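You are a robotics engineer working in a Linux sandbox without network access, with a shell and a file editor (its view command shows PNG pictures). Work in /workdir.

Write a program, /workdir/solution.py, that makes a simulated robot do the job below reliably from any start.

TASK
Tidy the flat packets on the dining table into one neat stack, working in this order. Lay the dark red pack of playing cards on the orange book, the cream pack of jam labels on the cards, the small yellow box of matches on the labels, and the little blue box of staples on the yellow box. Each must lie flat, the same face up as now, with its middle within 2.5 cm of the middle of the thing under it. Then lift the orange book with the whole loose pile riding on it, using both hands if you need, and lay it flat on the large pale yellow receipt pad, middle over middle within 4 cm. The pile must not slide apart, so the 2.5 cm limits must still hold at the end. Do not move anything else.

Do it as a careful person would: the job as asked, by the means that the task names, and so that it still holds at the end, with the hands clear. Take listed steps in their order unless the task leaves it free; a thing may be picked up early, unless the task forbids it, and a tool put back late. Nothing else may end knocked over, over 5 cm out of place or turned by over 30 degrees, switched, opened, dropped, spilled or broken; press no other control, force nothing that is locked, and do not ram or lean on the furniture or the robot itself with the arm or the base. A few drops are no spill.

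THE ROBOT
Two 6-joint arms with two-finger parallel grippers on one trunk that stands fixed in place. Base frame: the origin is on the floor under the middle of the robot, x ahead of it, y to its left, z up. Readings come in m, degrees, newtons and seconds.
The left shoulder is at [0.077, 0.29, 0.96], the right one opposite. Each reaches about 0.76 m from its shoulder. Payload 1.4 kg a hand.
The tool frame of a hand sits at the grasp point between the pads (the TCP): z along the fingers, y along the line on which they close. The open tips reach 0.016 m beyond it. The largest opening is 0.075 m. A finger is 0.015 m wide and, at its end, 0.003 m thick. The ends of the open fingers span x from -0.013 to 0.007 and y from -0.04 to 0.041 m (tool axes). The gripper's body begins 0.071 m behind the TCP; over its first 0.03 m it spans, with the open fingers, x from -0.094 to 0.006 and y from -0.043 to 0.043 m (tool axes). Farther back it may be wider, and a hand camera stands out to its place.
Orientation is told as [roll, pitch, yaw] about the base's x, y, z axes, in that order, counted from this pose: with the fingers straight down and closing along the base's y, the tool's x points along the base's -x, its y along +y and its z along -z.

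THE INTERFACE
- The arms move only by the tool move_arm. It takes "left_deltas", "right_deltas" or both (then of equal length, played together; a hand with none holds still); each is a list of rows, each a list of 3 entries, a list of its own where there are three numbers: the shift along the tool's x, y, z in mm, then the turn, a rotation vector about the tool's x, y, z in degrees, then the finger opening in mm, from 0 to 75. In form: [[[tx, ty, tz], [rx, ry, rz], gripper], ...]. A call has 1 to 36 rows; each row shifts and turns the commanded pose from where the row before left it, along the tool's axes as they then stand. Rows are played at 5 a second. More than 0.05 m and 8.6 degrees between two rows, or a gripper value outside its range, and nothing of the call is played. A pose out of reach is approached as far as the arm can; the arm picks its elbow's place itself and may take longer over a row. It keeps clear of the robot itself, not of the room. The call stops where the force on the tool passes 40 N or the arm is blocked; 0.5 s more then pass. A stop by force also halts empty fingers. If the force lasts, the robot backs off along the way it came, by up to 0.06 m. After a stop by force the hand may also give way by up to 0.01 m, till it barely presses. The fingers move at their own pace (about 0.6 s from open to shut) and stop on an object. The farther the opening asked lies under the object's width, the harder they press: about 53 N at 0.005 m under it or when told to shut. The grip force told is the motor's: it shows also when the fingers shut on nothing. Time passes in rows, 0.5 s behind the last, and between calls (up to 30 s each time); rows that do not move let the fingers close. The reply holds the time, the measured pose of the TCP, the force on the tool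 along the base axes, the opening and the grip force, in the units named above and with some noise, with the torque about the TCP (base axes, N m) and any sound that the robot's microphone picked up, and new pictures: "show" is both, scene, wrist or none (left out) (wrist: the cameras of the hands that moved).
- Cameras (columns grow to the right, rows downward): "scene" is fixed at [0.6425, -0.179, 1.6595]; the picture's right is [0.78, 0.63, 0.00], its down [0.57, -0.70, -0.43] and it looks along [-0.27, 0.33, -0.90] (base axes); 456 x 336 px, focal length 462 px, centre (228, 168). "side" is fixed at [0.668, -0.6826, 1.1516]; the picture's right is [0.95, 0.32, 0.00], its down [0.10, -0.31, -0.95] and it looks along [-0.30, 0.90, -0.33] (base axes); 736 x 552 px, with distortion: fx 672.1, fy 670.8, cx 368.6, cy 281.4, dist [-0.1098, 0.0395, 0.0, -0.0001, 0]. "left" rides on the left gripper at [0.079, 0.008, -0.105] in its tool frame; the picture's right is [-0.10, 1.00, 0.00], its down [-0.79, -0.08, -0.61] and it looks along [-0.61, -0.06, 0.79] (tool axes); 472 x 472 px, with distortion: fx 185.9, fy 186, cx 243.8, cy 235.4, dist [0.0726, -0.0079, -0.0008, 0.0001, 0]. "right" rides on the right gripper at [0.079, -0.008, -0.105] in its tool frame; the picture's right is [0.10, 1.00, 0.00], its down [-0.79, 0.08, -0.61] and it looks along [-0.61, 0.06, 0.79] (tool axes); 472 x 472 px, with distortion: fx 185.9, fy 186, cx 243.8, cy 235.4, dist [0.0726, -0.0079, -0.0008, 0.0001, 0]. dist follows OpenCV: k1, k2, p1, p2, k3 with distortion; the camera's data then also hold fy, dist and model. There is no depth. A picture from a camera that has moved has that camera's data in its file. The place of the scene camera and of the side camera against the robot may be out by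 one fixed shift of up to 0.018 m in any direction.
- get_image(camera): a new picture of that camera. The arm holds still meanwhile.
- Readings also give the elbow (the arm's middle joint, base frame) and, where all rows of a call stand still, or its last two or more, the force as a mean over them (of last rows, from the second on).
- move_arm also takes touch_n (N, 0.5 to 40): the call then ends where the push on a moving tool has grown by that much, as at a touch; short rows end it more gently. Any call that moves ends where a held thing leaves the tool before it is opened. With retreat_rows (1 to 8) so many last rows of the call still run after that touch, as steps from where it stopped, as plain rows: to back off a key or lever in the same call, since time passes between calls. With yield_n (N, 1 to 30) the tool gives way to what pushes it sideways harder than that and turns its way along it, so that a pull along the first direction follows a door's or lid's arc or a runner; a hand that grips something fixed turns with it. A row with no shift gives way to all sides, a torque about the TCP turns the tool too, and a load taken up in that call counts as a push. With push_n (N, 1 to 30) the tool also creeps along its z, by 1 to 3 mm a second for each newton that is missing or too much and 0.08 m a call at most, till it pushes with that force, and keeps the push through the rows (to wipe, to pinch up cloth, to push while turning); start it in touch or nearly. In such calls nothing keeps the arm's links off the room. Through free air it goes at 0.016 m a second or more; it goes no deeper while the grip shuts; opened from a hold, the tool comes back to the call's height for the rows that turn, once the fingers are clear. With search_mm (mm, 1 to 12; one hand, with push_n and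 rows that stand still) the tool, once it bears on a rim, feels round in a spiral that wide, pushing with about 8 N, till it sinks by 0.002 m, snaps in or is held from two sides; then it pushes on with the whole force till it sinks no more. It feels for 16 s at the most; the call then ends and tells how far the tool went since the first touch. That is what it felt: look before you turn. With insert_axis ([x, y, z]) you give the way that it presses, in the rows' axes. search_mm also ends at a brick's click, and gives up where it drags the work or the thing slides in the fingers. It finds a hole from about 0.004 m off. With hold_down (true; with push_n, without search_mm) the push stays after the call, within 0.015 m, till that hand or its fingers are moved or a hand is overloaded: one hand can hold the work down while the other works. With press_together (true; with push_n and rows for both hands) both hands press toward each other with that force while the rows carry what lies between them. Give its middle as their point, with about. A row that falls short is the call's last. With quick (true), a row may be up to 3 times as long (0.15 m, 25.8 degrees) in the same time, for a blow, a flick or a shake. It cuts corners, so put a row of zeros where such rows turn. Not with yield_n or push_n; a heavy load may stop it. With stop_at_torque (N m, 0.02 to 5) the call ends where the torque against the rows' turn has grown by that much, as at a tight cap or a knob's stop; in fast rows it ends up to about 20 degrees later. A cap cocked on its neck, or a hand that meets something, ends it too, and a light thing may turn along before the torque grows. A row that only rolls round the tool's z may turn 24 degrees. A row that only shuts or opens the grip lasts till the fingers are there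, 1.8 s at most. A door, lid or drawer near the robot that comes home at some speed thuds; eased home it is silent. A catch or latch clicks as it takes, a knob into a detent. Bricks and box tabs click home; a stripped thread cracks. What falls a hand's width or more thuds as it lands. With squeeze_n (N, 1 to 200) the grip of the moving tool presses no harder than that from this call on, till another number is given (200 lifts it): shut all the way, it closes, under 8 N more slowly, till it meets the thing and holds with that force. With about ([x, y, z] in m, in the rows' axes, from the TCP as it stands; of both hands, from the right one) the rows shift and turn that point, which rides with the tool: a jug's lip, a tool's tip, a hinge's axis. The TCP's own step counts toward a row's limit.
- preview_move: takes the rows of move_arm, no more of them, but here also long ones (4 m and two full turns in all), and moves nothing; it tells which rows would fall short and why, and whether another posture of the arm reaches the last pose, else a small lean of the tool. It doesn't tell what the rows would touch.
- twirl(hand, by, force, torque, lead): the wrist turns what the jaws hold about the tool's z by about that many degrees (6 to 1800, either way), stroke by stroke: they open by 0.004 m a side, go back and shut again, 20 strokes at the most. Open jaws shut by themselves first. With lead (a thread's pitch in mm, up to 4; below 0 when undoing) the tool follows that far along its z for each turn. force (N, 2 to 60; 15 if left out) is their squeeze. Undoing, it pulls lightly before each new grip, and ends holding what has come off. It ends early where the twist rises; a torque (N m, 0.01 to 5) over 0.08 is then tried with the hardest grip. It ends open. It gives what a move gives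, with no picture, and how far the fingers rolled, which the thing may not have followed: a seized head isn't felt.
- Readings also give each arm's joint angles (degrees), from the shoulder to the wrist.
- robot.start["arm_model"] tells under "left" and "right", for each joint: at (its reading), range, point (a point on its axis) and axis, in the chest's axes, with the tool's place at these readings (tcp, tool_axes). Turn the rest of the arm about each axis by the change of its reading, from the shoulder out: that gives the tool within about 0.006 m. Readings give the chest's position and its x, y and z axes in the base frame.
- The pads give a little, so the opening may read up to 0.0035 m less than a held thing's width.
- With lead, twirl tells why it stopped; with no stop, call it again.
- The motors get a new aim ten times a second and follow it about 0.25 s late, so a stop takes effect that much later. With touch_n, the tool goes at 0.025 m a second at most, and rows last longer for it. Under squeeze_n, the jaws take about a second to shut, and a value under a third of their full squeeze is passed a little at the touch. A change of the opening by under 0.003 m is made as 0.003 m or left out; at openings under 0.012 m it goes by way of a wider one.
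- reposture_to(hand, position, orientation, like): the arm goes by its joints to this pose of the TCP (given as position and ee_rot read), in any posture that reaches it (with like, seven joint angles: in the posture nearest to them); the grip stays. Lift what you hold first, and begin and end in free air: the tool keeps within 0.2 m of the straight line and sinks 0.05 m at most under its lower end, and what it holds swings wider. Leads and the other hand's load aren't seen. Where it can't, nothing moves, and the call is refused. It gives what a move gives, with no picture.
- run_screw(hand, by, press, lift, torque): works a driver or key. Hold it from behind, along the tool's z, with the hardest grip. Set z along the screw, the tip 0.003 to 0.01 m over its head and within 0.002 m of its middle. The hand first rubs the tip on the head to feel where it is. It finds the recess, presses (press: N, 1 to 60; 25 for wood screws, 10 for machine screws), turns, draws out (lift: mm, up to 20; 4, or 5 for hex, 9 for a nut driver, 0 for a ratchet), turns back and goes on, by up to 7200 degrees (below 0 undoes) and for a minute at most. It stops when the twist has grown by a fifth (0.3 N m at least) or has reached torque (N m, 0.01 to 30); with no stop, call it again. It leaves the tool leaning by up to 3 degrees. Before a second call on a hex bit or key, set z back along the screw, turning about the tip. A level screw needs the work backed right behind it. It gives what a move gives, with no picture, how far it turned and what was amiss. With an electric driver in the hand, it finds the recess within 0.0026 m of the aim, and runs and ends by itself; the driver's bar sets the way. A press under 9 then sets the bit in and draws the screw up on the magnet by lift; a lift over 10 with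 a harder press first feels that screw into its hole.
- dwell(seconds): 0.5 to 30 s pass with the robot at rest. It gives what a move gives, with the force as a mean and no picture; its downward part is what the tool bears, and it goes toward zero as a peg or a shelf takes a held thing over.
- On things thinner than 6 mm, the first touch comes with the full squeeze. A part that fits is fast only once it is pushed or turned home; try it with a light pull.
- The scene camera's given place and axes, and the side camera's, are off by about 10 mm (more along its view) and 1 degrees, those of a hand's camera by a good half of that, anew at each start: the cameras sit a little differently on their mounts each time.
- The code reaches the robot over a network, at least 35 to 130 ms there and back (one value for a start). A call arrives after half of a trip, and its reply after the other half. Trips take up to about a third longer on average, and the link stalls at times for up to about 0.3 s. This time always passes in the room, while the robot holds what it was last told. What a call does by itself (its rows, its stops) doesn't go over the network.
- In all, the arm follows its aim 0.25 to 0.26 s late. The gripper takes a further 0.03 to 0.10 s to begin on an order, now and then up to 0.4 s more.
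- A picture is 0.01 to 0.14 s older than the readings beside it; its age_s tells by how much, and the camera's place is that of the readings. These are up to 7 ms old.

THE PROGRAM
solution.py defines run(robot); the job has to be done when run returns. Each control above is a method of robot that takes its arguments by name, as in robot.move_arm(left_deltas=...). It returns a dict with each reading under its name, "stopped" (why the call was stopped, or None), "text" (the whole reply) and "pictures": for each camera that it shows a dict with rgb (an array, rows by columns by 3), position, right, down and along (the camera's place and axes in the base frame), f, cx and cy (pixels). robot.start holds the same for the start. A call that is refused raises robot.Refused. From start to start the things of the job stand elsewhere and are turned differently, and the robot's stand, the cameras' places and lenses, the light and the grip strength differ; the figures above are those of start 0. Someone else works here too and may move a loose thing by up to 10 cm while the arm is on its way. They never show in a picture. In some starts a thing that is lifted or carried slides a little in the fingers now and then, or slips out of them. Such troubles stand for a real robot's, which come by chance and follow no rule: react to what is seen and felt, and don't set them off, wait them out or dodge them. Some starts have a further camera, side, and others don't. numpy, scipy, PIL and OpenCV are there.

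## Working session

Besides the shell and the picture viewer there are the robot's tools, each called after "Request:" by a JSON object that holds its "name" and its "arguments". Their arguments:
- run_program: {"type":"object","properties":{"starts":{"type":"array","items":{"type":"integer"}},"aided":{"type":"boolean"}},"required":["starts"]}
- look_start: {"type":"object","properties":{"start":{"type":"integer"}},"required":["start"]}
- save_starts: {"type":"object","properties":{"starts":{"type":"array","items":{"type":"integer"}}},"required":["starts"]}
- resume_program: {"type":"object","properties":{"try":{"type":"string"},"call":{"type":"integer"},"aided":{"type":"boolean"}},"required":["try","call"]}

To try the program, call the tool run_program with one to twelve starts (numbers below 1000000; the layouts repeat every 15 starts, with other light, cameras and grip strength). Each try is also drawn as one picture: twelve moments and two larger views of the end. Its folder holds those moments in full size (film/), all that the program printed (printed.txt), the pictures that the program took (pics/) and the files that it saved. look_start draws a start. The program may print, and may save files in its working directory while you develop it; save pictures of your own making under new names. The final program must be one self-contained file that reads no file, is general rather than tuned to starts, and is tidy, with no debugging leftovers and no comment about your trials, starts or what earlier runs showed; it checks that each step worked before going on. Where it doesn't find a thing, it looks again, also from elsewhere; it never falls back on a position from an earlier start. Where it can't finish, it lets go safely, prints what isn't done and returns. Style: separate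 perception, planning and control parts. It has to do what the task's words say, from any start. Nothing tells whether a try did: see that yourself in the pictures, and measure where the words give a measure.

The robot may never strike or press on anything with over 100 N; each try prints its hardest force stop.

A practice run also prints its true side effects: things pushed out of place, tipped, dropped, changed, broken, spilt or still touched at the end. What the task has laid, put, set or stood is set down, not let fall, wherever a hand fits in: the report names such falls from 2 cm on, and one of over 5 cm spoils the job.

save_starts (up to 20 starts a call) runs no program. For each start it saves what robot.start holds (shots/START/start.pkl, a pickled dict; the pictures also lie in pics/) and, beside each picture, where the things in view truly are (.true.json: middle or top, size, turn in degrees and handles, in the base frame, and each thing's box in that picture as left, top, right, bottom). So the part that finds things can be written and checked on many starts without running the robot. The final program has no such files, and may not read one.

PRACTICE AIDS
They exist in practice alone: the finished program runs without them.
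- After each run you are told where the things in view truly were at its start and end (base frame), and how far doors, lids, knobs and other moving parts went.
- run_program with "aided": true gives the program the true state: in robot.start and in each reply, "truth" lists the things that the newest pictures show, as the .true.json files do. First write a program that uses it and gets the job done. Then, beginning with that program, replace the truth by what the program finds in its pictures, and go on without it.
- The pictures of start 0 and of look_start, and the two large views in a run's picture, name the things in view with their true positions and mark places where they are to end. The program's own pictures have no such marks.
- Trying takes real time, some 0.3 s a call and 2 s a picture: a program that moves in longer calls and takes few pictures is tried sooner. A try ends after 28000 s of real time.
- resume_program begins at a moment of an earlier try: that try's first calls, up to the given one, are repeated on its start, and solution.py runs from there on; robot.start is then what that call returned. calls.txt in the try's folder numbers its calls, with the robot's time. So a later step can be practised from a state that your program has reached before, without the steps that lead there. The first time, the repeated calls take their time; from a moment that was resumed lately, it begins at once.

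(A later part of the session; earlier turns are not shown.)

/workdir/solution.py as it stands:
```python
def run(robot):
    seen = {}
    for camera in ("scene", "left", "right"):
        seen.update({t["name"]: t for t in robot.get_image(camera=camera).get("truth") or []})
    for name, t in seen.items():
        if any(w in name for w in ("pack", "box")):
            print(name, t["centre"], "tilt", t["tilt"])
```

```bash
cd /workdir; cp dev/old/final_030.py solution.py; cmp solution.py runs/030_start305/solution.py && echo identical; wc solution.py; python3 -m pyflakes solution.py 2>/dev/null; grep -n -i -E "truth|open\(|pickle|imwrite|\.save|debug|trial|start [0-9]|TODO" solution.py; sed -n 1,420p solution.py
```

```text
identical
 1859 10249 91210 solution.py
"""Stack four packets on the orange book, then lay the book with its pile on the receipt pad.

The file has four parts: geometry and the known things, perception, planning and control.
Lengths are in metres and angles in radians unless a name says otherwise.
"""
import contextlib
import copy
import functools
import itertools
import math
import re
from dataclasses import dataclass, replace

import cv2
import numpy as np
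from scipy.spatial.transform import Rotation

# ======================================================================================
# Geometry and the known things
# ======================================================================================

UP = np.array([0.0, 0.0, 1.0])
FINGERS_DOWN = np.diag([-1.0, 1.0, -1.0])
TABLE_Z = 0.75
SIDES = ("left", "right")
rad = math.radians


def turn(vector):
    """Rotation matrix (or matrices) of a rotation vector."""
    return Rotation.from_rotvec(vector).as_matrix()


def turn_vector(matrix):
    return Rotation.from_matrix(matrix).as_rotvec()


def yawed(angle):
    return turn(np.multiply.outer(angle, UP))


def bearing(angle):
    return np.array([math.cos(angle), math.sin(angle), 0.0])


def wrap(angle, period=2 * math.pi):
    return (angle + period / 2) % period - period / 2


def flat_distance(a, b):
    return math.hypot(a[0] - b[0], a[1] - b[1])


def shrunk(vector, by):
    length = np.linalg.norm(vector)
    return vector * max(0.0, length - by) / (length + 1e-12)


@dataclass(frozen=True, eq=False)
class Pose:
    p: np.ndarray
    R: np.ndarray

    def __mul__(self, other):
        return Pose(self.p + self.R @ other.p, self.R @ other.R)

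    def inverse(self):
        return Pose(-self.R.T @ self.p, self.R.T)

    def apply(self, points):
        return self.p + np.asarray(points) @ self.R.T

    def shifted(self, by):
        return Pose(self.p + by, self.R)

    def toward(self, other, part):
        swing = turn_vector(other.R @ self.R.T)
        return Pose(self.p + part * (other.p - self.p), turn(part * swing) @ self.R)

    def angle_to(self, other):
        return float(np.linalg.norm(turn_vector(other.R @ self.R.T)))

    @property
    def yaw(self):
        return math.atan2(self.R[1, 0], self.R[0, 0])


def lying(centre, yaw):
    return Pose(np.array(centre, float), yawed(yaw))


@dataclass(frozen=True)
class Thing:
    """A box of known size (length, width, thickness) and colour in neutral light, and which of its edges show best."""
    name: str
    size: tuple
    colour: tuple
    telling: str = "outline"

    @property
    def half(self):
        return np.array(self.size) / 2

    @property
    def thickness(self):
        return self.size[2]


CARDS = Thing("pack of playing cards", (0.090, 0.060, 0.016), (170, 72, 74))
LABELS = Thing("pack of jam labels", (0.080, 0.060, 0.008), (222, 214, 188))
MATCHES = Thing("box of matches", (0.070, 0.050, 0.020), (228, 196, 76))
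STAPLES = Thing("box of staples", (0.060, 0.035, 0.015), (86, 136, 150))
BOOK = Thing("orange book", (0.200, 0.150, 0.036), (220, 150, 50), "top")
BOOK_FROM_BESIDE = replace(BOOK, size=(0.200, 0.150, 0.0345), telling="sides")  # its pages show, hardly its covers
PAD = Thing("receipt pad", (0.190, 0.100, 0.012), (220, 203, 110))
BINDER = Thing("red display book", (0.320, 0.233, 0.033), (226, 44, 42), "top")
LAPTOP = Thing("laptop", (0.350, 0.234, 0.030), (48, 47, 47), "top")
LOWER_BOOK = Thing("book under the orange one", (0.200, 0.150, 0.040), (140, 100, 60), "top")
CREAM_BOOK = Thing("book under the pad", (0.220, 0.150, 0.040), (222, 214, 188), "top")
PACKETS = (CARDS, LABELS, MATCHES, STAPLES)
PILE = (BOOK, *PACKETS)
LARGE_THINGS = (BOOK, PAD, CREAM_BOOK, BINDER, LOWER_BOOK, LAPTOP)
THINGS = (*LARGE_THINGS, *PACKETS)
LIES_ON = {BOOK: LOWER_BOOK, PAD: CREAM_BOOK, CREAM_BOOK: BINDER}


class Setback(Exception):
    """A step did not work out; the job may still go on from what is seen next."""


# ======================================================================================
# Perception
# ======================================================================================

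SURE, RECOGNISED, PLAUSIBLE, EDGE_ON = 1.6, 1.22, 1.1, 0.95  # qualities of a sighting
CORNER_SIGNS = np.array([[x, y, z] for x in (-1, 1) for y in (-1, 1) for z in (-1, 1)], float)

# Outline of one finger as its hand camera sees it: tool axes, y counted from the pad's face.
FINGER_OUTLINE = np.array([[-0.0370, 0.0, -0.0300], [-0.0072, 0.0, 0.0133], [0.0058, 0.0, 0.0145],
                           [0.0067, 0.0025, 0.0139], [0.0087, 0.0061, -0.0154], [0.0087, 0.0206, -0.0500]])
FINGER_ROOT = np.array([[0.009, 0.028, -0.070], [0.009, 0.0, -0.070], [-0.094, 0.0, -0.070]])
HAND_BODY = CORNER_SIGNS * [0.050, 0.055, 0.045] + [-0.044, 0.0, -0.115]


def to_lab(rgb):
    return cv2.cvtColor(np.asarray(rgb, np.float32) / 255, cv2.COLOR_RGB2LAB)


def tint(lab):
    """Colour with most of the shading taken out."""
    return np.concatenate([lab[..., :1] * 0.15, lab[..., 1:] * 100 / (lab[..., :1] + 30)], -1)


@functools.lru_cache(maxsize=32)
def likeness_table(colour):
    """For 64 levels a channel: how much a colour looks like `colour` in shade or in strong light."""
    levels = np.arange(64) * 4 + 1.5
    cube = tint(to_lab(np.stack(np.meshgrid(levels, levels, levels, indexing="ij"), -1).reshape(-1, 1, 3)))[:, 0]
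    best = np.zeros(len(cube), np.float32)
    for gain in np.geomspace(0.35, 1.8, 24):
        shade = tint(to_lab(np.minimum(np.multiply(colour, gain), 255).reshape(1, 1, 3)))[0, 0]
        gap = np.square(cube - shade).sum(1) / 11.0 ** 2 + (math.log(gain) / 0.9) ** 4
        best = np.maximum(best, 1 / (1 + gap ** 1.5))
    return best.reshape(64, 64, 64)


class View:
    """One picture, freed of its distortion, with the pose of its camera (x right, y down, z along)."""

    def __init__(self, picture):
        rgb = np.ascontiguousarray(picture["rgb"], np.uint8)
        self.shape = rgb.shape[:2]
        self.f, self.centre = float(picture["f"]), np.array([picture["cx"], picture["cy"]], float)
        self.usable = np.ones(self.shape, np.uint8)
        if picture.get("dist") is not None:
            lens, pinhole = (np.array([[self.f, 0, picture["cx"]], [0, fy, picture["cy"]], [0, 0, 1]])
                             for fy in (picture.get("fy", self.f), self.f))
            maps = cv2.initUndistortRectifyMap(lens, np.array(picture["dist"], float), None, pinhole,
                                               self.shape[::-1], cv2.CV_32FC1)
            rgb = cv2.remap(rgb, *maps, cv2.INTER_CUBIC, borderMode=cv2.BORDER_REPLICATE)
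            self.usable = cv2.remap(self.usable, *maps, cv2.INTER_NEAREST)
        self.usable = cv2.erode(self.usable, np.ones((7, 7)), borderValue=0)
        self.rgb, self.lab = rgb, to_lab(rgb)
        axes = Rotation.from_matrix(np.column_stack([picture[k] for k in ("right", "down", "along")]))
        self.camera = Pose(np.array(picture["position"], float), axes.as_matrix())

        smooth = cv2.GaussianBlur(self.lab, (0, 0), 0.8)
        self.gx, self.gy = (cv2.Sobel(smooth, -1, dx, 1 - dx) / 8 for dx in (1, 0))
        xx, yy, xy = (cv2.GaussianBlur((a * b).sum(2), (0, 0), 0.8)
                      for a, b in ((self.gx, self.gx), (self.gy, self.gy), (self.gx, self.gy)))
        energy = xx + yy
        floor = max(1.0, 2.5 * float(np.percentile(energy, 20)))
        self.edges = np.dstack([xx - yy, 2 * xy]) / (energy + floor)[..., None]
        self.roughness = np.linalg.norm(self.edges, axis=2)
        self.noise = floor
        self.bodies = []

    def pixels(self, in_camera):
        return in_camera[..., :2] / np.maximum(in_camera[..., 2:], 1e-3) * self.f + self.centre

    def project(self, points):
        return self.pixels((points - self.camera.p) @ self.camera.R)

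    def at_height(self, pose, height):
        """A flat pose, moved along the line of sight to a known height."""
        eye = self.camera.p
        return lying(eye + (pose.p - eye) * (height - eye[2]) / (pose.p[2] - eye[2]), pose.yaw)

    def index(self, pixels):
        """Flat indices of pixels; those outside the picture land on its unusable border."""
        column = np.clip(pixels[..., 0] + 0.5, 0, self.shape[1] - 1).astype(np.intp)
        return np.clip(pixels[..., 1] + 0.5, 0, self.shape[0] - 1).astype(np.intp) * self.shape[1] + column

    def shadow_of(self, points, margin):
        """Mask of the convex body spanned by the points."""
        local = (points - self.camera.p) @ self.camera.R
        local[:, 2] = np.maximum(local[:, 2], 0.01)
        mask = np.zeros(self.shape, np.uint8)
        cv2.fillConvexPoly(mask, cv2.convexHull(np.rint(self.pixels(local)).astype(np.int32)), 1)
        return cv2.dilate(mask, np.ones((2 * margin + 1,) * 2))

    def usable_without(self, bodies, margin=2):
        usable = self.usable.copy()
        for points in bodies:
            usable[self.shadow_of(points, margin) > 0] = 0
        return usable

    def likeness(self, colour):
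        levels = cv2.medianBlur(self.rgb, 3) >> 2
        return likeness_table(tuple(colour))[levels[..., 0], levels[..., 1], levels[..., 2]]

    def spread_edges(self, blur):
        """Edge directions (as double angles), widened so that a coarse search still meets them."""
        return cv2.GaussianBlur(self.edges, (0, 0), blur) * max(1.0, math.hypot(blur, 1.6) / 2.0)

    def nearest_edges(self, pixels, normals, reach):
        """Offset along each normal to the strongest edge within reach, and how clear that edge is."""
        steps = np.arange(-reach, reach + 0.01, 0.25)
        x, y = np.moveaxis(pixels[:, None] + steps[:, None] * normals[:, None], -1, 0).astype(np.float32)
        gx, gy = (cv2.remap(g, x, y, cv2.INTER_LINEAR) for g in (self.gx, self.gy))
        nx, ny = normals[:, 0, None, None], normals[:, 1, None, None]
        across, along = np.square(gx * nx + gy * ny).sum(2), np.square(gx * ny - gy * nx).sum(2)
        peak = (across[:, 1:-1] >= across[:, :-2]) & (across[:, 1:-1] > across[:, 2:])
        clear = peak * (across / (across + 3 * along + self.noise))[:, 1:-1]
        merit = clear * across[:, 1:-1] ** 0.2 * np.exp(-0.5 * (steps[1:-1] / reach * 1.5) ** 2)
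        row, at = np.arange(len(pixels)), merit.argmax(1)
        left, middle, right = (across[row, at + k] for k in range(3))
        shift = np.clip(0.5 * (left - right) / np.minimum(left - 2 * middle + right, -1e-9), -0.5, 0.5)
        return steps[at + 1] + 0.25 * shift, clear[row, at]


def snap_to_edges(view, outline, sigma, usable, reaches=(3.0, 2.5, 2.0, 1.5, 1.5), start=None):
    """Robust fit of parameters with zero-mean priors `sigma`, so that an outline lies on the edges.

    outline(x) gives points and their directions in the camera's frame, and the points' weights.
    Returns the parameters and the share of the outline that found an edge.
    """
    x, support = np.zeros(len(sigma)) if start is None else start, 0.0
    for reach in reaches:
        points, directions, weights = outline(x)
        pixels = view.pixels(points)
        normals = np.cross(points, directions)[:, :2]
        normals /= np.linalg.norm(normals, axis=1, keepdims=True) + 1e-12
        weights = weights * usable.ravel()[view.index(pixels)]
        offsets, clear = view.nearest_edges(pixels, normals, reach)
        slope = np.column_stack([((view.pixels(outline(x + 1e-5 * unit)[0]) - pixels) * normals).sum(1) / 1e-5
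                                 for unit in np.eye(len(x))])
        step = np.zeros(len(x))
        for scale in (reach, reach / 2, reach / 3):
            miss = offsets - slope @ step
            trust = weights * clear ** 2 / (1 + (miss / scale) ** 2) ** 2
            step = np.linalg.solve(slope.T @ (slope * trust[:, None]) + np.diag(1 / sigma ** 2),
                                   slope.T @ (trust * offsets) - x / sigma ** 2)
        x = x + step
        support = float(weights @ (clear * (abs(offsets - slope @ step) < 1.0)) / (weights.sum() + 1e-9))
    return x, support


def squared_up(view, usable, doubt=rad(4)):
    """The camera's axes, corrected so that the room's straight edges run along the base's axes.

    Returns the axes and their remaining uncertainty.
    """
    finder = cv2.createLineSegmentDetector(cv2.LSD_REFINE_STD, 0.8, 0.6)
    channels = np.clip(view.lab * [2.55, 2, 2] + [0, 88, 88], 0, 255).astype(np.uint8)
    found = [finder.detect(channel)[0] for channel in cv2.split(channels)]
    lines = np.vstack([np.zeros((0, 4))] + [f[:, 0] for f in found if f is not None])
    ends = lines.reshape(-1, 2, 2)
    length = np.linalg.norm(ends[:, 0] - ends[:, 1], axis=1)
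    keep = length > 14
    for part in (0.1, 0.5, 0.9):
        keep &= usable.ravel()[view.index(ends[:, 0] * part + ends[:, 1] * (1 - part))] > 0
    if keep.sum() < 8:
        return view.camera.R, doubt
    length = length[keep]
    rays = np.dstack([(ends[keep] - view.centre) / view.f, np.ones((len(length), 2))]) @ view.camera.R.T
    rays /= np.linalg.norm(rays, axis=2, keepdims=True)
    planes, middles = np.cross(rays[:, 0], rays[:, 1]), rays.sum(1)
    planes /= np.linalg.norm(planes, axis=1, keepdims=True)
    middles /= np.linalg.norm(middles, axis=1, keepdims=True)

    steps = np.linspace(-2.25 * doubt, 2.25 * doubt, 13)
    guesses = turn(np.stack(np.meshgrid(steps, steps, steps), -1).reshape(-1, 3))
    misses = abs(np.einsum("tij,nj->tni", guesses, planes)).min(2)
    fix = guesses[(np.exp(-0.5 * (misses / rad(1.2)) ** 2) @ length).argmax()]
    row = np.arange(len(length))
    for k in range(15):
        fixed = planes @ fix.T
        lever = np.sqrt(np.maximum(1 - (middles @ fix.T) ** 2, 0.02))
        axis = abs(fixed / lever).argmin(1)
        miss = (fixed / lever)[row, axis]
        slope = np.cross(fixed, np.eye(3)[axis]) / lever[row, axis, None]
        sigma = rad(0.15) + 0.25 / length + rad(1.0) * 0.6 ** k
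        trust = 1 / sigma ** 2 / (1 + (miss / sigma / 1.5) ** 2) ** 2
        normal = slope.T @ (slope * trust[:, None]) + np.eye(3) / doubt ** 2
        fix = turn(np.linalg.solve(normal, -slope.T @ (trust * miss) - turn_vector(fix) / doubt ** 2)) @ fix
    return fix @ view.camera.R, 1 / math.sqrt(np.linalg.eigvalsh(normal)[0])


def finger_points(outline, opening):
    return [(outline + [0, opening / 2, 0]) * [1, side, 1] for side in (1, -1)]


def gripper_bodies(tool, opening):
    """Convex pieces of the hand that its own camera sees."""
    tips = finger_points(FINGER_OUTLINE[:5], opening)
    roots = finger_points(np.vstack([FINGER_OUTLINE[[0, 4, 5]], FINGER_ROOT]), opening)
    return [tool.apply(points) for points in tips + roots + [HAND_BODY]]


def calibrate_mount(view, mount, opening):
    """The pose of a hand camera in its tool frame, from where the fingers show; and the fit's support."""
    points, directions = [], []
    for finger in finger_points(FINGER_OUTLINE, opening):
        for a, b, count in zip(finger, finger[1:], (14, 4, 2, 7, 10)):
            points.append(a + np.outer((np.arange(count) + 0.5) / count, b - a))
            directions.append(np.tile(b - a, (count, 1)))
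    points, directions = np.vstack(points), np.vstack(directions)

    def moved(x):
        return Pose(mount.p + x[:3], turn(x[3:]) @ mount.R)

    def outline(x):
        camera = moved(x)
        return (points - camera.p) @ camera.R, directions @ camera.R, np.ones(len(points))

    steps = np.arange(-0.0195, 0.02, 0.0015)
    shifts = np.stack(np.meshgrid(steps, steps, steps), -1).reshape(-1, 3)
    local = (points - mount.p - shifts[:, None]) @ mount.R
    wanted = double_angle(np.cross(*outline(np.zeros(6))[:2])[:, :2])
    met = view.spread_edges(1.0).reshape(-1, 2)[view.index(view.pixels(local))]
    start = np.r_[shifts[(met * wanted).sum((1, 2)).argmax()], 0, 0, 0]
    x, support = snap_to_edges(view, outline, np.repeat([0.006, rad(0.4)], 3), view.usable, start=start)
    return moved(x), support


def double_angle(normals):
    a, b = normals[..., 0], normals[..., 1]
    return np.stack([a * a - b * b, 2 * a * b], -1) / (a * a + b * b + 1e-18)[..., None]


class BoxModel:
    """Sample points of a thing: along its edges, on its top beside the lettering, and around it."""

    def __init__(self, thing, count):
        self.thing, half = thing, thing.half
        spacing = 4 * (half[0] + half[1]) / count
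        points, axes, faces = [], [], []
        for axis in range(3):
            u, v = (axis + 1) % 3, (axis + 2) % 3
            number = max(1, round(2 * half[axis] / spacing))
            for su, sv in ((1, 1), (1, -1), (-1, 1), (-1, -1)):
                signs = np.zeros(3)
                signs[[u, v]] = su, sv
                for part in (np.arange(number) + 0.5) / number * 2 - 1:
                    points.append((signs + 0.94 * part * np.eye(3)[axis]) * half)
                    axes.append(axis)
                    faces.append([su * np.eye(3)[u], sv * np.eye(3)[v]])
        self.points, self.directions, self.faces = np.array(points), np.eye(3)[axes], np.array(faces)
        self.on_top, self.upright = self.faces[..., 2].max(1) > 0, self.faces[..., 2].T == 0
        rim = np.array([[a, b] for a in np.linspace(-1, 1, 7) for b in np.linspace(-1, 1, 5)
                        if max(abs(a), abs(b)) == 1])
        inner = np.vstack([rim * (1 - 0.2 * half[1] / half[:2]), rim[::2] * [0.65, 0.55]])
        self.top = np.c_[inner, np.ones(len(inner))] * half

    def edges(self, centres, axes):
        """For poses in the camera's frame: edge points, their directions and their weights."""
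        points = centres[:, None] + self.points @ axes.swapaxes(1, 2)
        directions = self.directions @ axes.swapaxes(1, 2)
        eye = -np.einsum("hi,hij->hj", centres, axes)
        limits = abs(self.faces) @ self.thing.half
        first, second = (eye @ self.faces[:, k].T > limits[:, k] for k in (0, 1))
        border = first ^ second
        telling = {"outline": border, "top": self.on_top,
                   "sides": first & self.upright[0] | second & self.upright[1]}[self.thing.telling]
        return points, directions, (first | second) * np.where(telling, 1.0, 0.35), border


box_model = functools.lru_cache(maxsize=None)(BoxModel)


@dataclass
class Sighting:
    pose: Pose
    score: float
    support: float
    seen: float

    @property
    def quality(self):
        return self.support + self.score

    def merit(self, expected):
        """The quality, less a toll for lying away from where the thing was expected."""
        return self.quality - 15 * np.linalg.norm(self.pose.p - expected.p)


class Finder:
    """Looks for one thing in one view, leaving out what the given bodies hide."""
```

Request:
{"name": "run_program", "arguments": {"starts": [315,316,321]}}

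```text
start 315: the program ran to its end; ended at 442 s after 308 calls; force stops 0; side effects: none; picture: runs/034_start315/film.png
truly, at the start (base frame, m): pack of playing cards middle [0.426, 0.174, 0.758], turned 180.0 degrees; confitures cookery book middle [0.57, -0.04, 0.808], turned 90.0 degrees; pack of jam labels middle [0.386, -0.152, 0.754], turned -128.0 degrees; box of matches middle [0.387, 0.074, 0.76], turned -95.0 degrees; box of staples middle [0.406, -0.01, 0.757], turned -61.0 degrees; pad of rent receipts middle [0.64, 0.18, 0.829], turned 180.0 degrees; pains cookery book middle [0.57, -0.01, 0.77], turned 90.0 degrees; black lead middle [0.578, -0.328, 0.752]; conserves cookery book middle [0.64, 0.18, 0.803], turned 92.0 degrees; red display book cover middle [0.63, 0.206, 0.782], turned to -0.0 degrees (shut 0.0, open 170.0); red display book middle [0.63, 0.198, 0.765], turned -90.0 degrees
truly, at the end (base frame, m): pack of playing cards middle [0.617, 0.175, 0.879], turned 82.0 degrees; confitures cookery book middle [0.618, 0.176, 0.853], turned 4.0 degrees; pack of jam labels middle [0.618, 0.177, 0.891], turned 172.0 degrees; box of matches middle [0.621, 0.175, 0.905], turned 172.0 degrees; box of staples middle [0.623, 0.175, 0.923], turned -24.0 degrees; pad of rent receipts middle [0.64, 0.18, 0.829], turned 180.0 degrees; laptop lid middle [0.618, -0.449, 0.776], turned to -0.0 degrees (shut 0.0, open 130.0); black lead middle [0.578, -0.328, 0.752]; black laptop middle [0.618, -0.455, 0.76], turned -3.0 degrees; torch button middle [0.649, 0.41, 0.77], slid to -0.0 (shut 0.0, open 0.002); teaspoon middle [0.64, 0.608, 0.754], turned -100.0 degrees
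truly, parts that move: red display book cover turns from 0 (shut) to 170 (open) degrees: -0 at the start, -0 to -0 on the way, -0 at the end; laptop lid turns from 0 (shut) to 130 (open) degrees: -0 at the start, -0 to -0 on the way, -0 at the end; torch button slides from 0 (shut) to 2 (open) mm: -0 at the start, -0 to -0 on the way, -0 at the end; torch crank turns from 0 (shut) to 360 (open) degrees: 0 at the start, 0 to 0 on the way, 0 at the end
Done: the book lies on the pad with its pile.

start 316: the program ran to its end; ended at 551 s after 344 calls; force stops 0; side effects: none; picture: runs/034_start316/film.png
truly, at the start (base frame, m): pack of playing cards middle [0.36, 0.282, 0.758], turned -180.0 degrees; confitures cookery book middle [0.57, -0.09, 0.808], turned 90.0 degrees; pack of jam labels middle [0.446, -0.195, 0.754], turned -170.0 degrees; box of matches middle [0.417, 0.092, 0.76], turned -180.0 degrees; box of staples middle [0.399, -0.001, 0.757], turned -138.0 degrees; pad of rent receipts middle [0.64, 0.13, 0.829], turned 180.0 degrees; pains cookery book middle [0.57, -0.06, 0.77], turned 90.0 degrees; conserves cookery book middle [0.64, 0.13, 0.803], turned 92.0 degrees; red display book cover middle [0.63, 0.156, 0.782], turned to -0.0 degrees (shut 0.0, open 170.0); red display book middle [0.63, 0.148, 0.765], turned -90.0 degrees; black lead middle [0.578, -0.378, 0.752]
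truly, at the end (base frame, m): pack of playing cards middle [0.617, 0.123, 0.879], turned -113.0 degrees; confitures cookery book middle [0.622, 0.124, 0.853], turned 8.0 degrees; pack of jam labels middle [0.617, 0.124, 0.891], turned 156.0 degrees; box of matches middle [0.614, 0.127, 0.905], turned 157.0 degrees; box of staples middle [0.615, 0.126, 0.923], turned 158.0 degrees; pad of rent receipts middle [0.64, 0.13, 0.829], turned 180.0 degrees; black lead middle [0.578, -0.378, 0.752]; laptop lid middle [0.618, -0.499, 0.776], turned to -0.0 degrees (shut 0.0, open 130.0); black laptop middle [0.618, -0.505, 0.76], turned -3.0 degrees; teaspoon middle [0.64, 0.559, 0.754], turned -100.0 degrees; torch button middle [0.649, 0.36, 0.77], slid to -0.0 (shut 0.0, open 0.002)
truly, parts that move: red display book cover turns from 0 (shut) to 170 (open) degrees: -0 at the start, -0 to -0 on the way, -0 at the end; laptop lid turns from 0 (shut) to 130 (open) degrees: -0 at the start, -0 to -0 on the way, -0 at the end; torch button slides from 0 (shut) to 2 (open) mm: -0 at the start, -0 to -0 on the way, -0 at the end; torch crank turns from 0 (shut) to 360 (open) degrees: 0 at the start, 0 to 0 on the way, 0 at the end
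Setback: the box of matches is not where it was.
Done: the book lies on the pad with its pile.

start 321: the program ran to its end; ended at 490 s after 313 calls; force stops 0; side effects: none; picture: runs/034_start321/film.png
truly, at the start (base frame, m): pack of playing cards middle [0.353, 0.319, 0.758], turned 180.0 degrees; confitures cookery book middle [0.57, -0.09, 0.808], turned 90.0 degrees; pack of jam labels middle [0.411, -0.17, 0.754], turned -113.0 degrees; box of matches middle [0.378, 0.021, 0.76], turned 24.0 degrees; box of staples middle [0.403, -0.061, 0.757], turned 25.0 degrees; pad of rent receipts middle [0.64, 0.13, 0.829], turned 180.0 degrees; pains cookery book middle [0.57, -0.06, 0.77], turned 90.0 degrees; black lead middle [0.578, -0.378, 0.752]; conserves cookery book middle [0.64, 0.13, 0.803], turned 92.0 degrees
truly, at the end (base frame, m): pack of playing cards middle [0.616, 0.128, 0.879], turned 52.0 degrees; confitures cookery book middle [0.622, 0.126, 0.853], turned 4.0 degrees; pack of jam labels middle [0.616, 0.13, 0.891], turned 142.0 degrees; box of matches middle [0.618, 0.13, 0.905], turned -38.0 degrees; box of staples middle [0.621, 0.128, 0.923], turned -37.0 degrees; pad of rent receipts middle [0.641, 0.13, 0.829], turned 180.0 degrees; black lead middle [0.578, -0.378, 0.752]; laptop lid middle [0.618, -0.499, 0.776], turned to -0.0 degrees (shut 0.0, open 130.0); black laptop middle [0.618, -0.505, 0.76], turned -3.0 degrees; teaspoon middle [0.64, 0.558, 0.754], turned -100.0 degrees; torch button middle [0.649, 0.36, 0.77], slid to -0.0 (shut 0.0, open 0.002)
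truly, parts that move: laptop lid turns from 0 (shut) to 130 (open) degrees: -0 at the start, -0 to -0 on the way, -0 at the end; torch button slides from 0 (shut) to 2 (open) mm: -0 at the start, -0 to -0 on the way, -0 at the end; red display book cover turns from 0 (shut) to 170 (open) degrees: -0 at the start, -0 to -0 on the way, -0 at the end; torch crank turns from 0 (shut) to 360 (open) degrees: 0 at the start, 0 to 0 on the way, 0 at the end
Done: the book lies on the pad with its pile.
```

```bash
cd /workdir; python3 - <<'E'
import math
R={315:dict(pad=(.64,.18),book=(.618,.176),cards=(.617,.175),labels=(.618,.177),matches=(.621,.175),staples=(.623,.175)),
316:dict(pad=(.64,.13),book=(.622,.124),cards=(.617,.123),labels=(.617,.124),matches=(.614,.127),staples=(.615,.126)),
321:dict(pad=(.641,.13),book=(.622,.126),cards=(.616,.128),labels=(.616,.13),matches=(.618,.13),staples=(.621,.128))}
for s,r in R.items():
    k=list(r); print(s,[(b,round(1000*math.dist(r[a],r[b]),1)) for a,b in zip(k,k[1:])])
E
for d in runs/034_* runs/030_*; do echo "== $d"; cat $d/printed.txt; grep -i -c -E "thud|left the tool|leaves|slipped" $d/calls.txt; done; cmp solution.py dev/old/final_030.py && echo same
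```

```text
315 [('book', 22.4), ('cards', 1.4), ('labels', 2.2), ('matches', 3.6), ('staples', 2.0)]
316 [('book', 19.0), ('cards', 5.1), ('labels', 1.0), ('matches', 4.2), ('staples', 1.4)]
321 [('book', 19.4), ('cards', 6.3), ('labels', 2.0), ('matches', 2.0), ('staples', 3.6)]
== runs/034_start315
Done: the book lies on the pad with its pile.
0
== runs/034_start316
Setback: the box of matches is not where it was.
Done: the book lies on the pad with its pile.
0
== runs/034_start321
Done: the book lies on the pad with its pile.
0
== runs/030_start302
Setback: the pack of jam labels is not where it was.
Done: the book lies on the pad with its pile.
0
== runs/030_start303
Done: the book lies on the pad with its pile.
0
== runs/030_start304
Setback: a move was stopped in row 1 (right hand): the held thing left the tool; the commanded pose is now the measured one.
Done: the book lies on the pad with its pile.
0
== runs/030_start305
Setback: a move was stopped in row 7 (left hand): the held thing left the tool; the commanded pose is now the measured one.
Setback: a move was stopped in row 6 (left hand): the held thing left the tool; the commanded pose is now the measured one.
Done: the book lies on the pad with its pile.
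0
== runs/030_start307
Done: the book lies on the pad with its pile.
0
== runs/030_start308
Done: the book lies on the pad with its pile.
0
== runs/030_start309
Setback: the pack of playing cards is not where it was.
Done: the book lies on the pad with its pile.
0
== runs/030_start310
Done: the book lies on the pad with its pile.
0
== runs/030_start311
Setback: the pack of jam labels is not where it was.
Setback: a move was stopped in row 5 (right hand): the held thing left the tool; the commanded pose is now the measured one.
Done: the book lies on the pad with its pile.
0
== runs/030_start312
Done: the book lies on the pad with its pile.
0
== runs/030_start313
Done: the book lies on the pad with its pile.
0
== runs/030_start314
Setback: the pack of playing cards is not where it was.
Done: the book lies on the pad with its pile.
0
same
```

View /workdir/runs/034_start316/film.png

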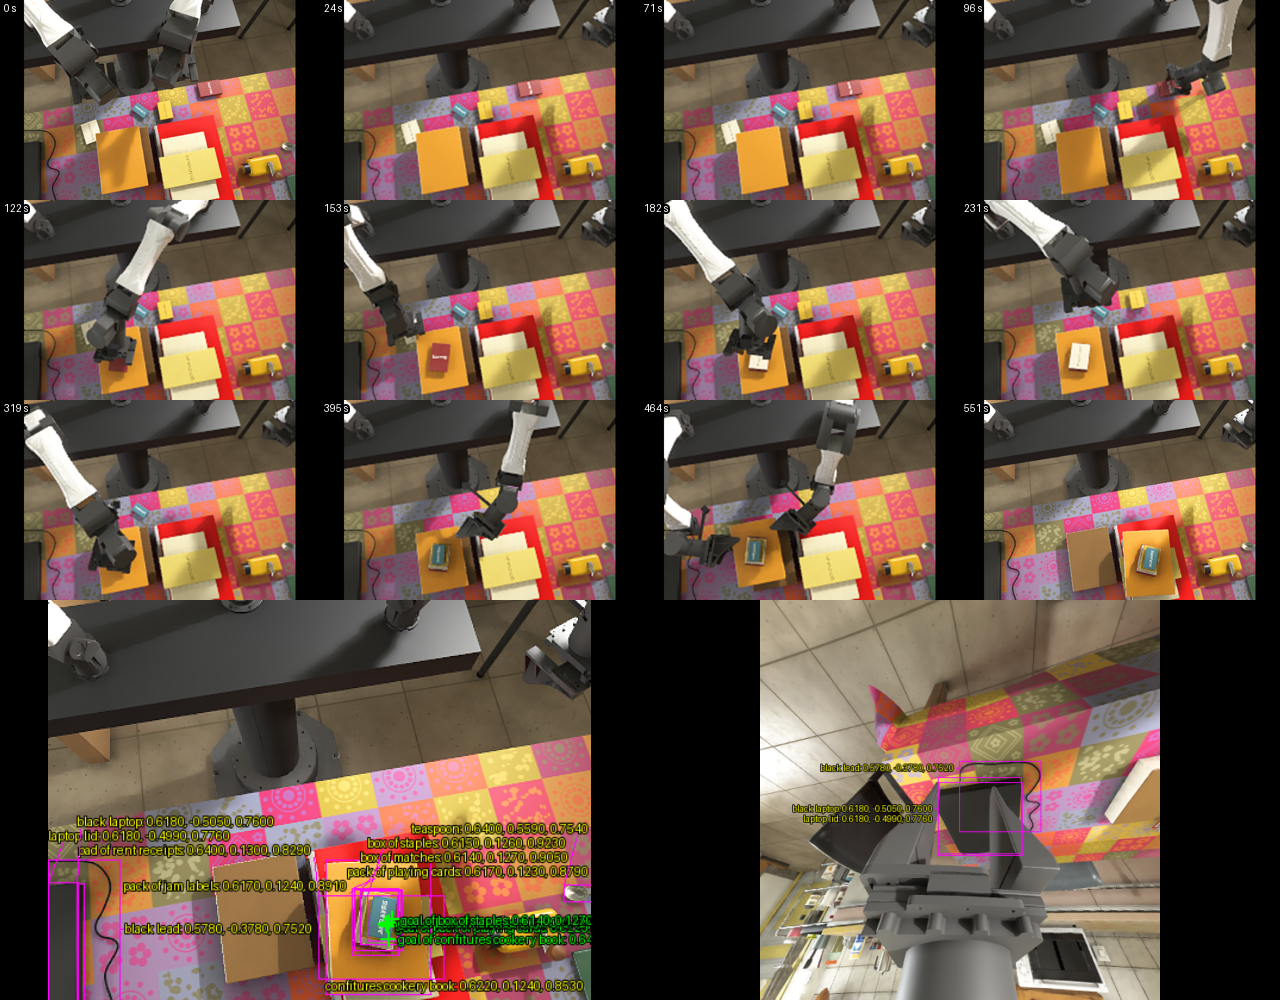

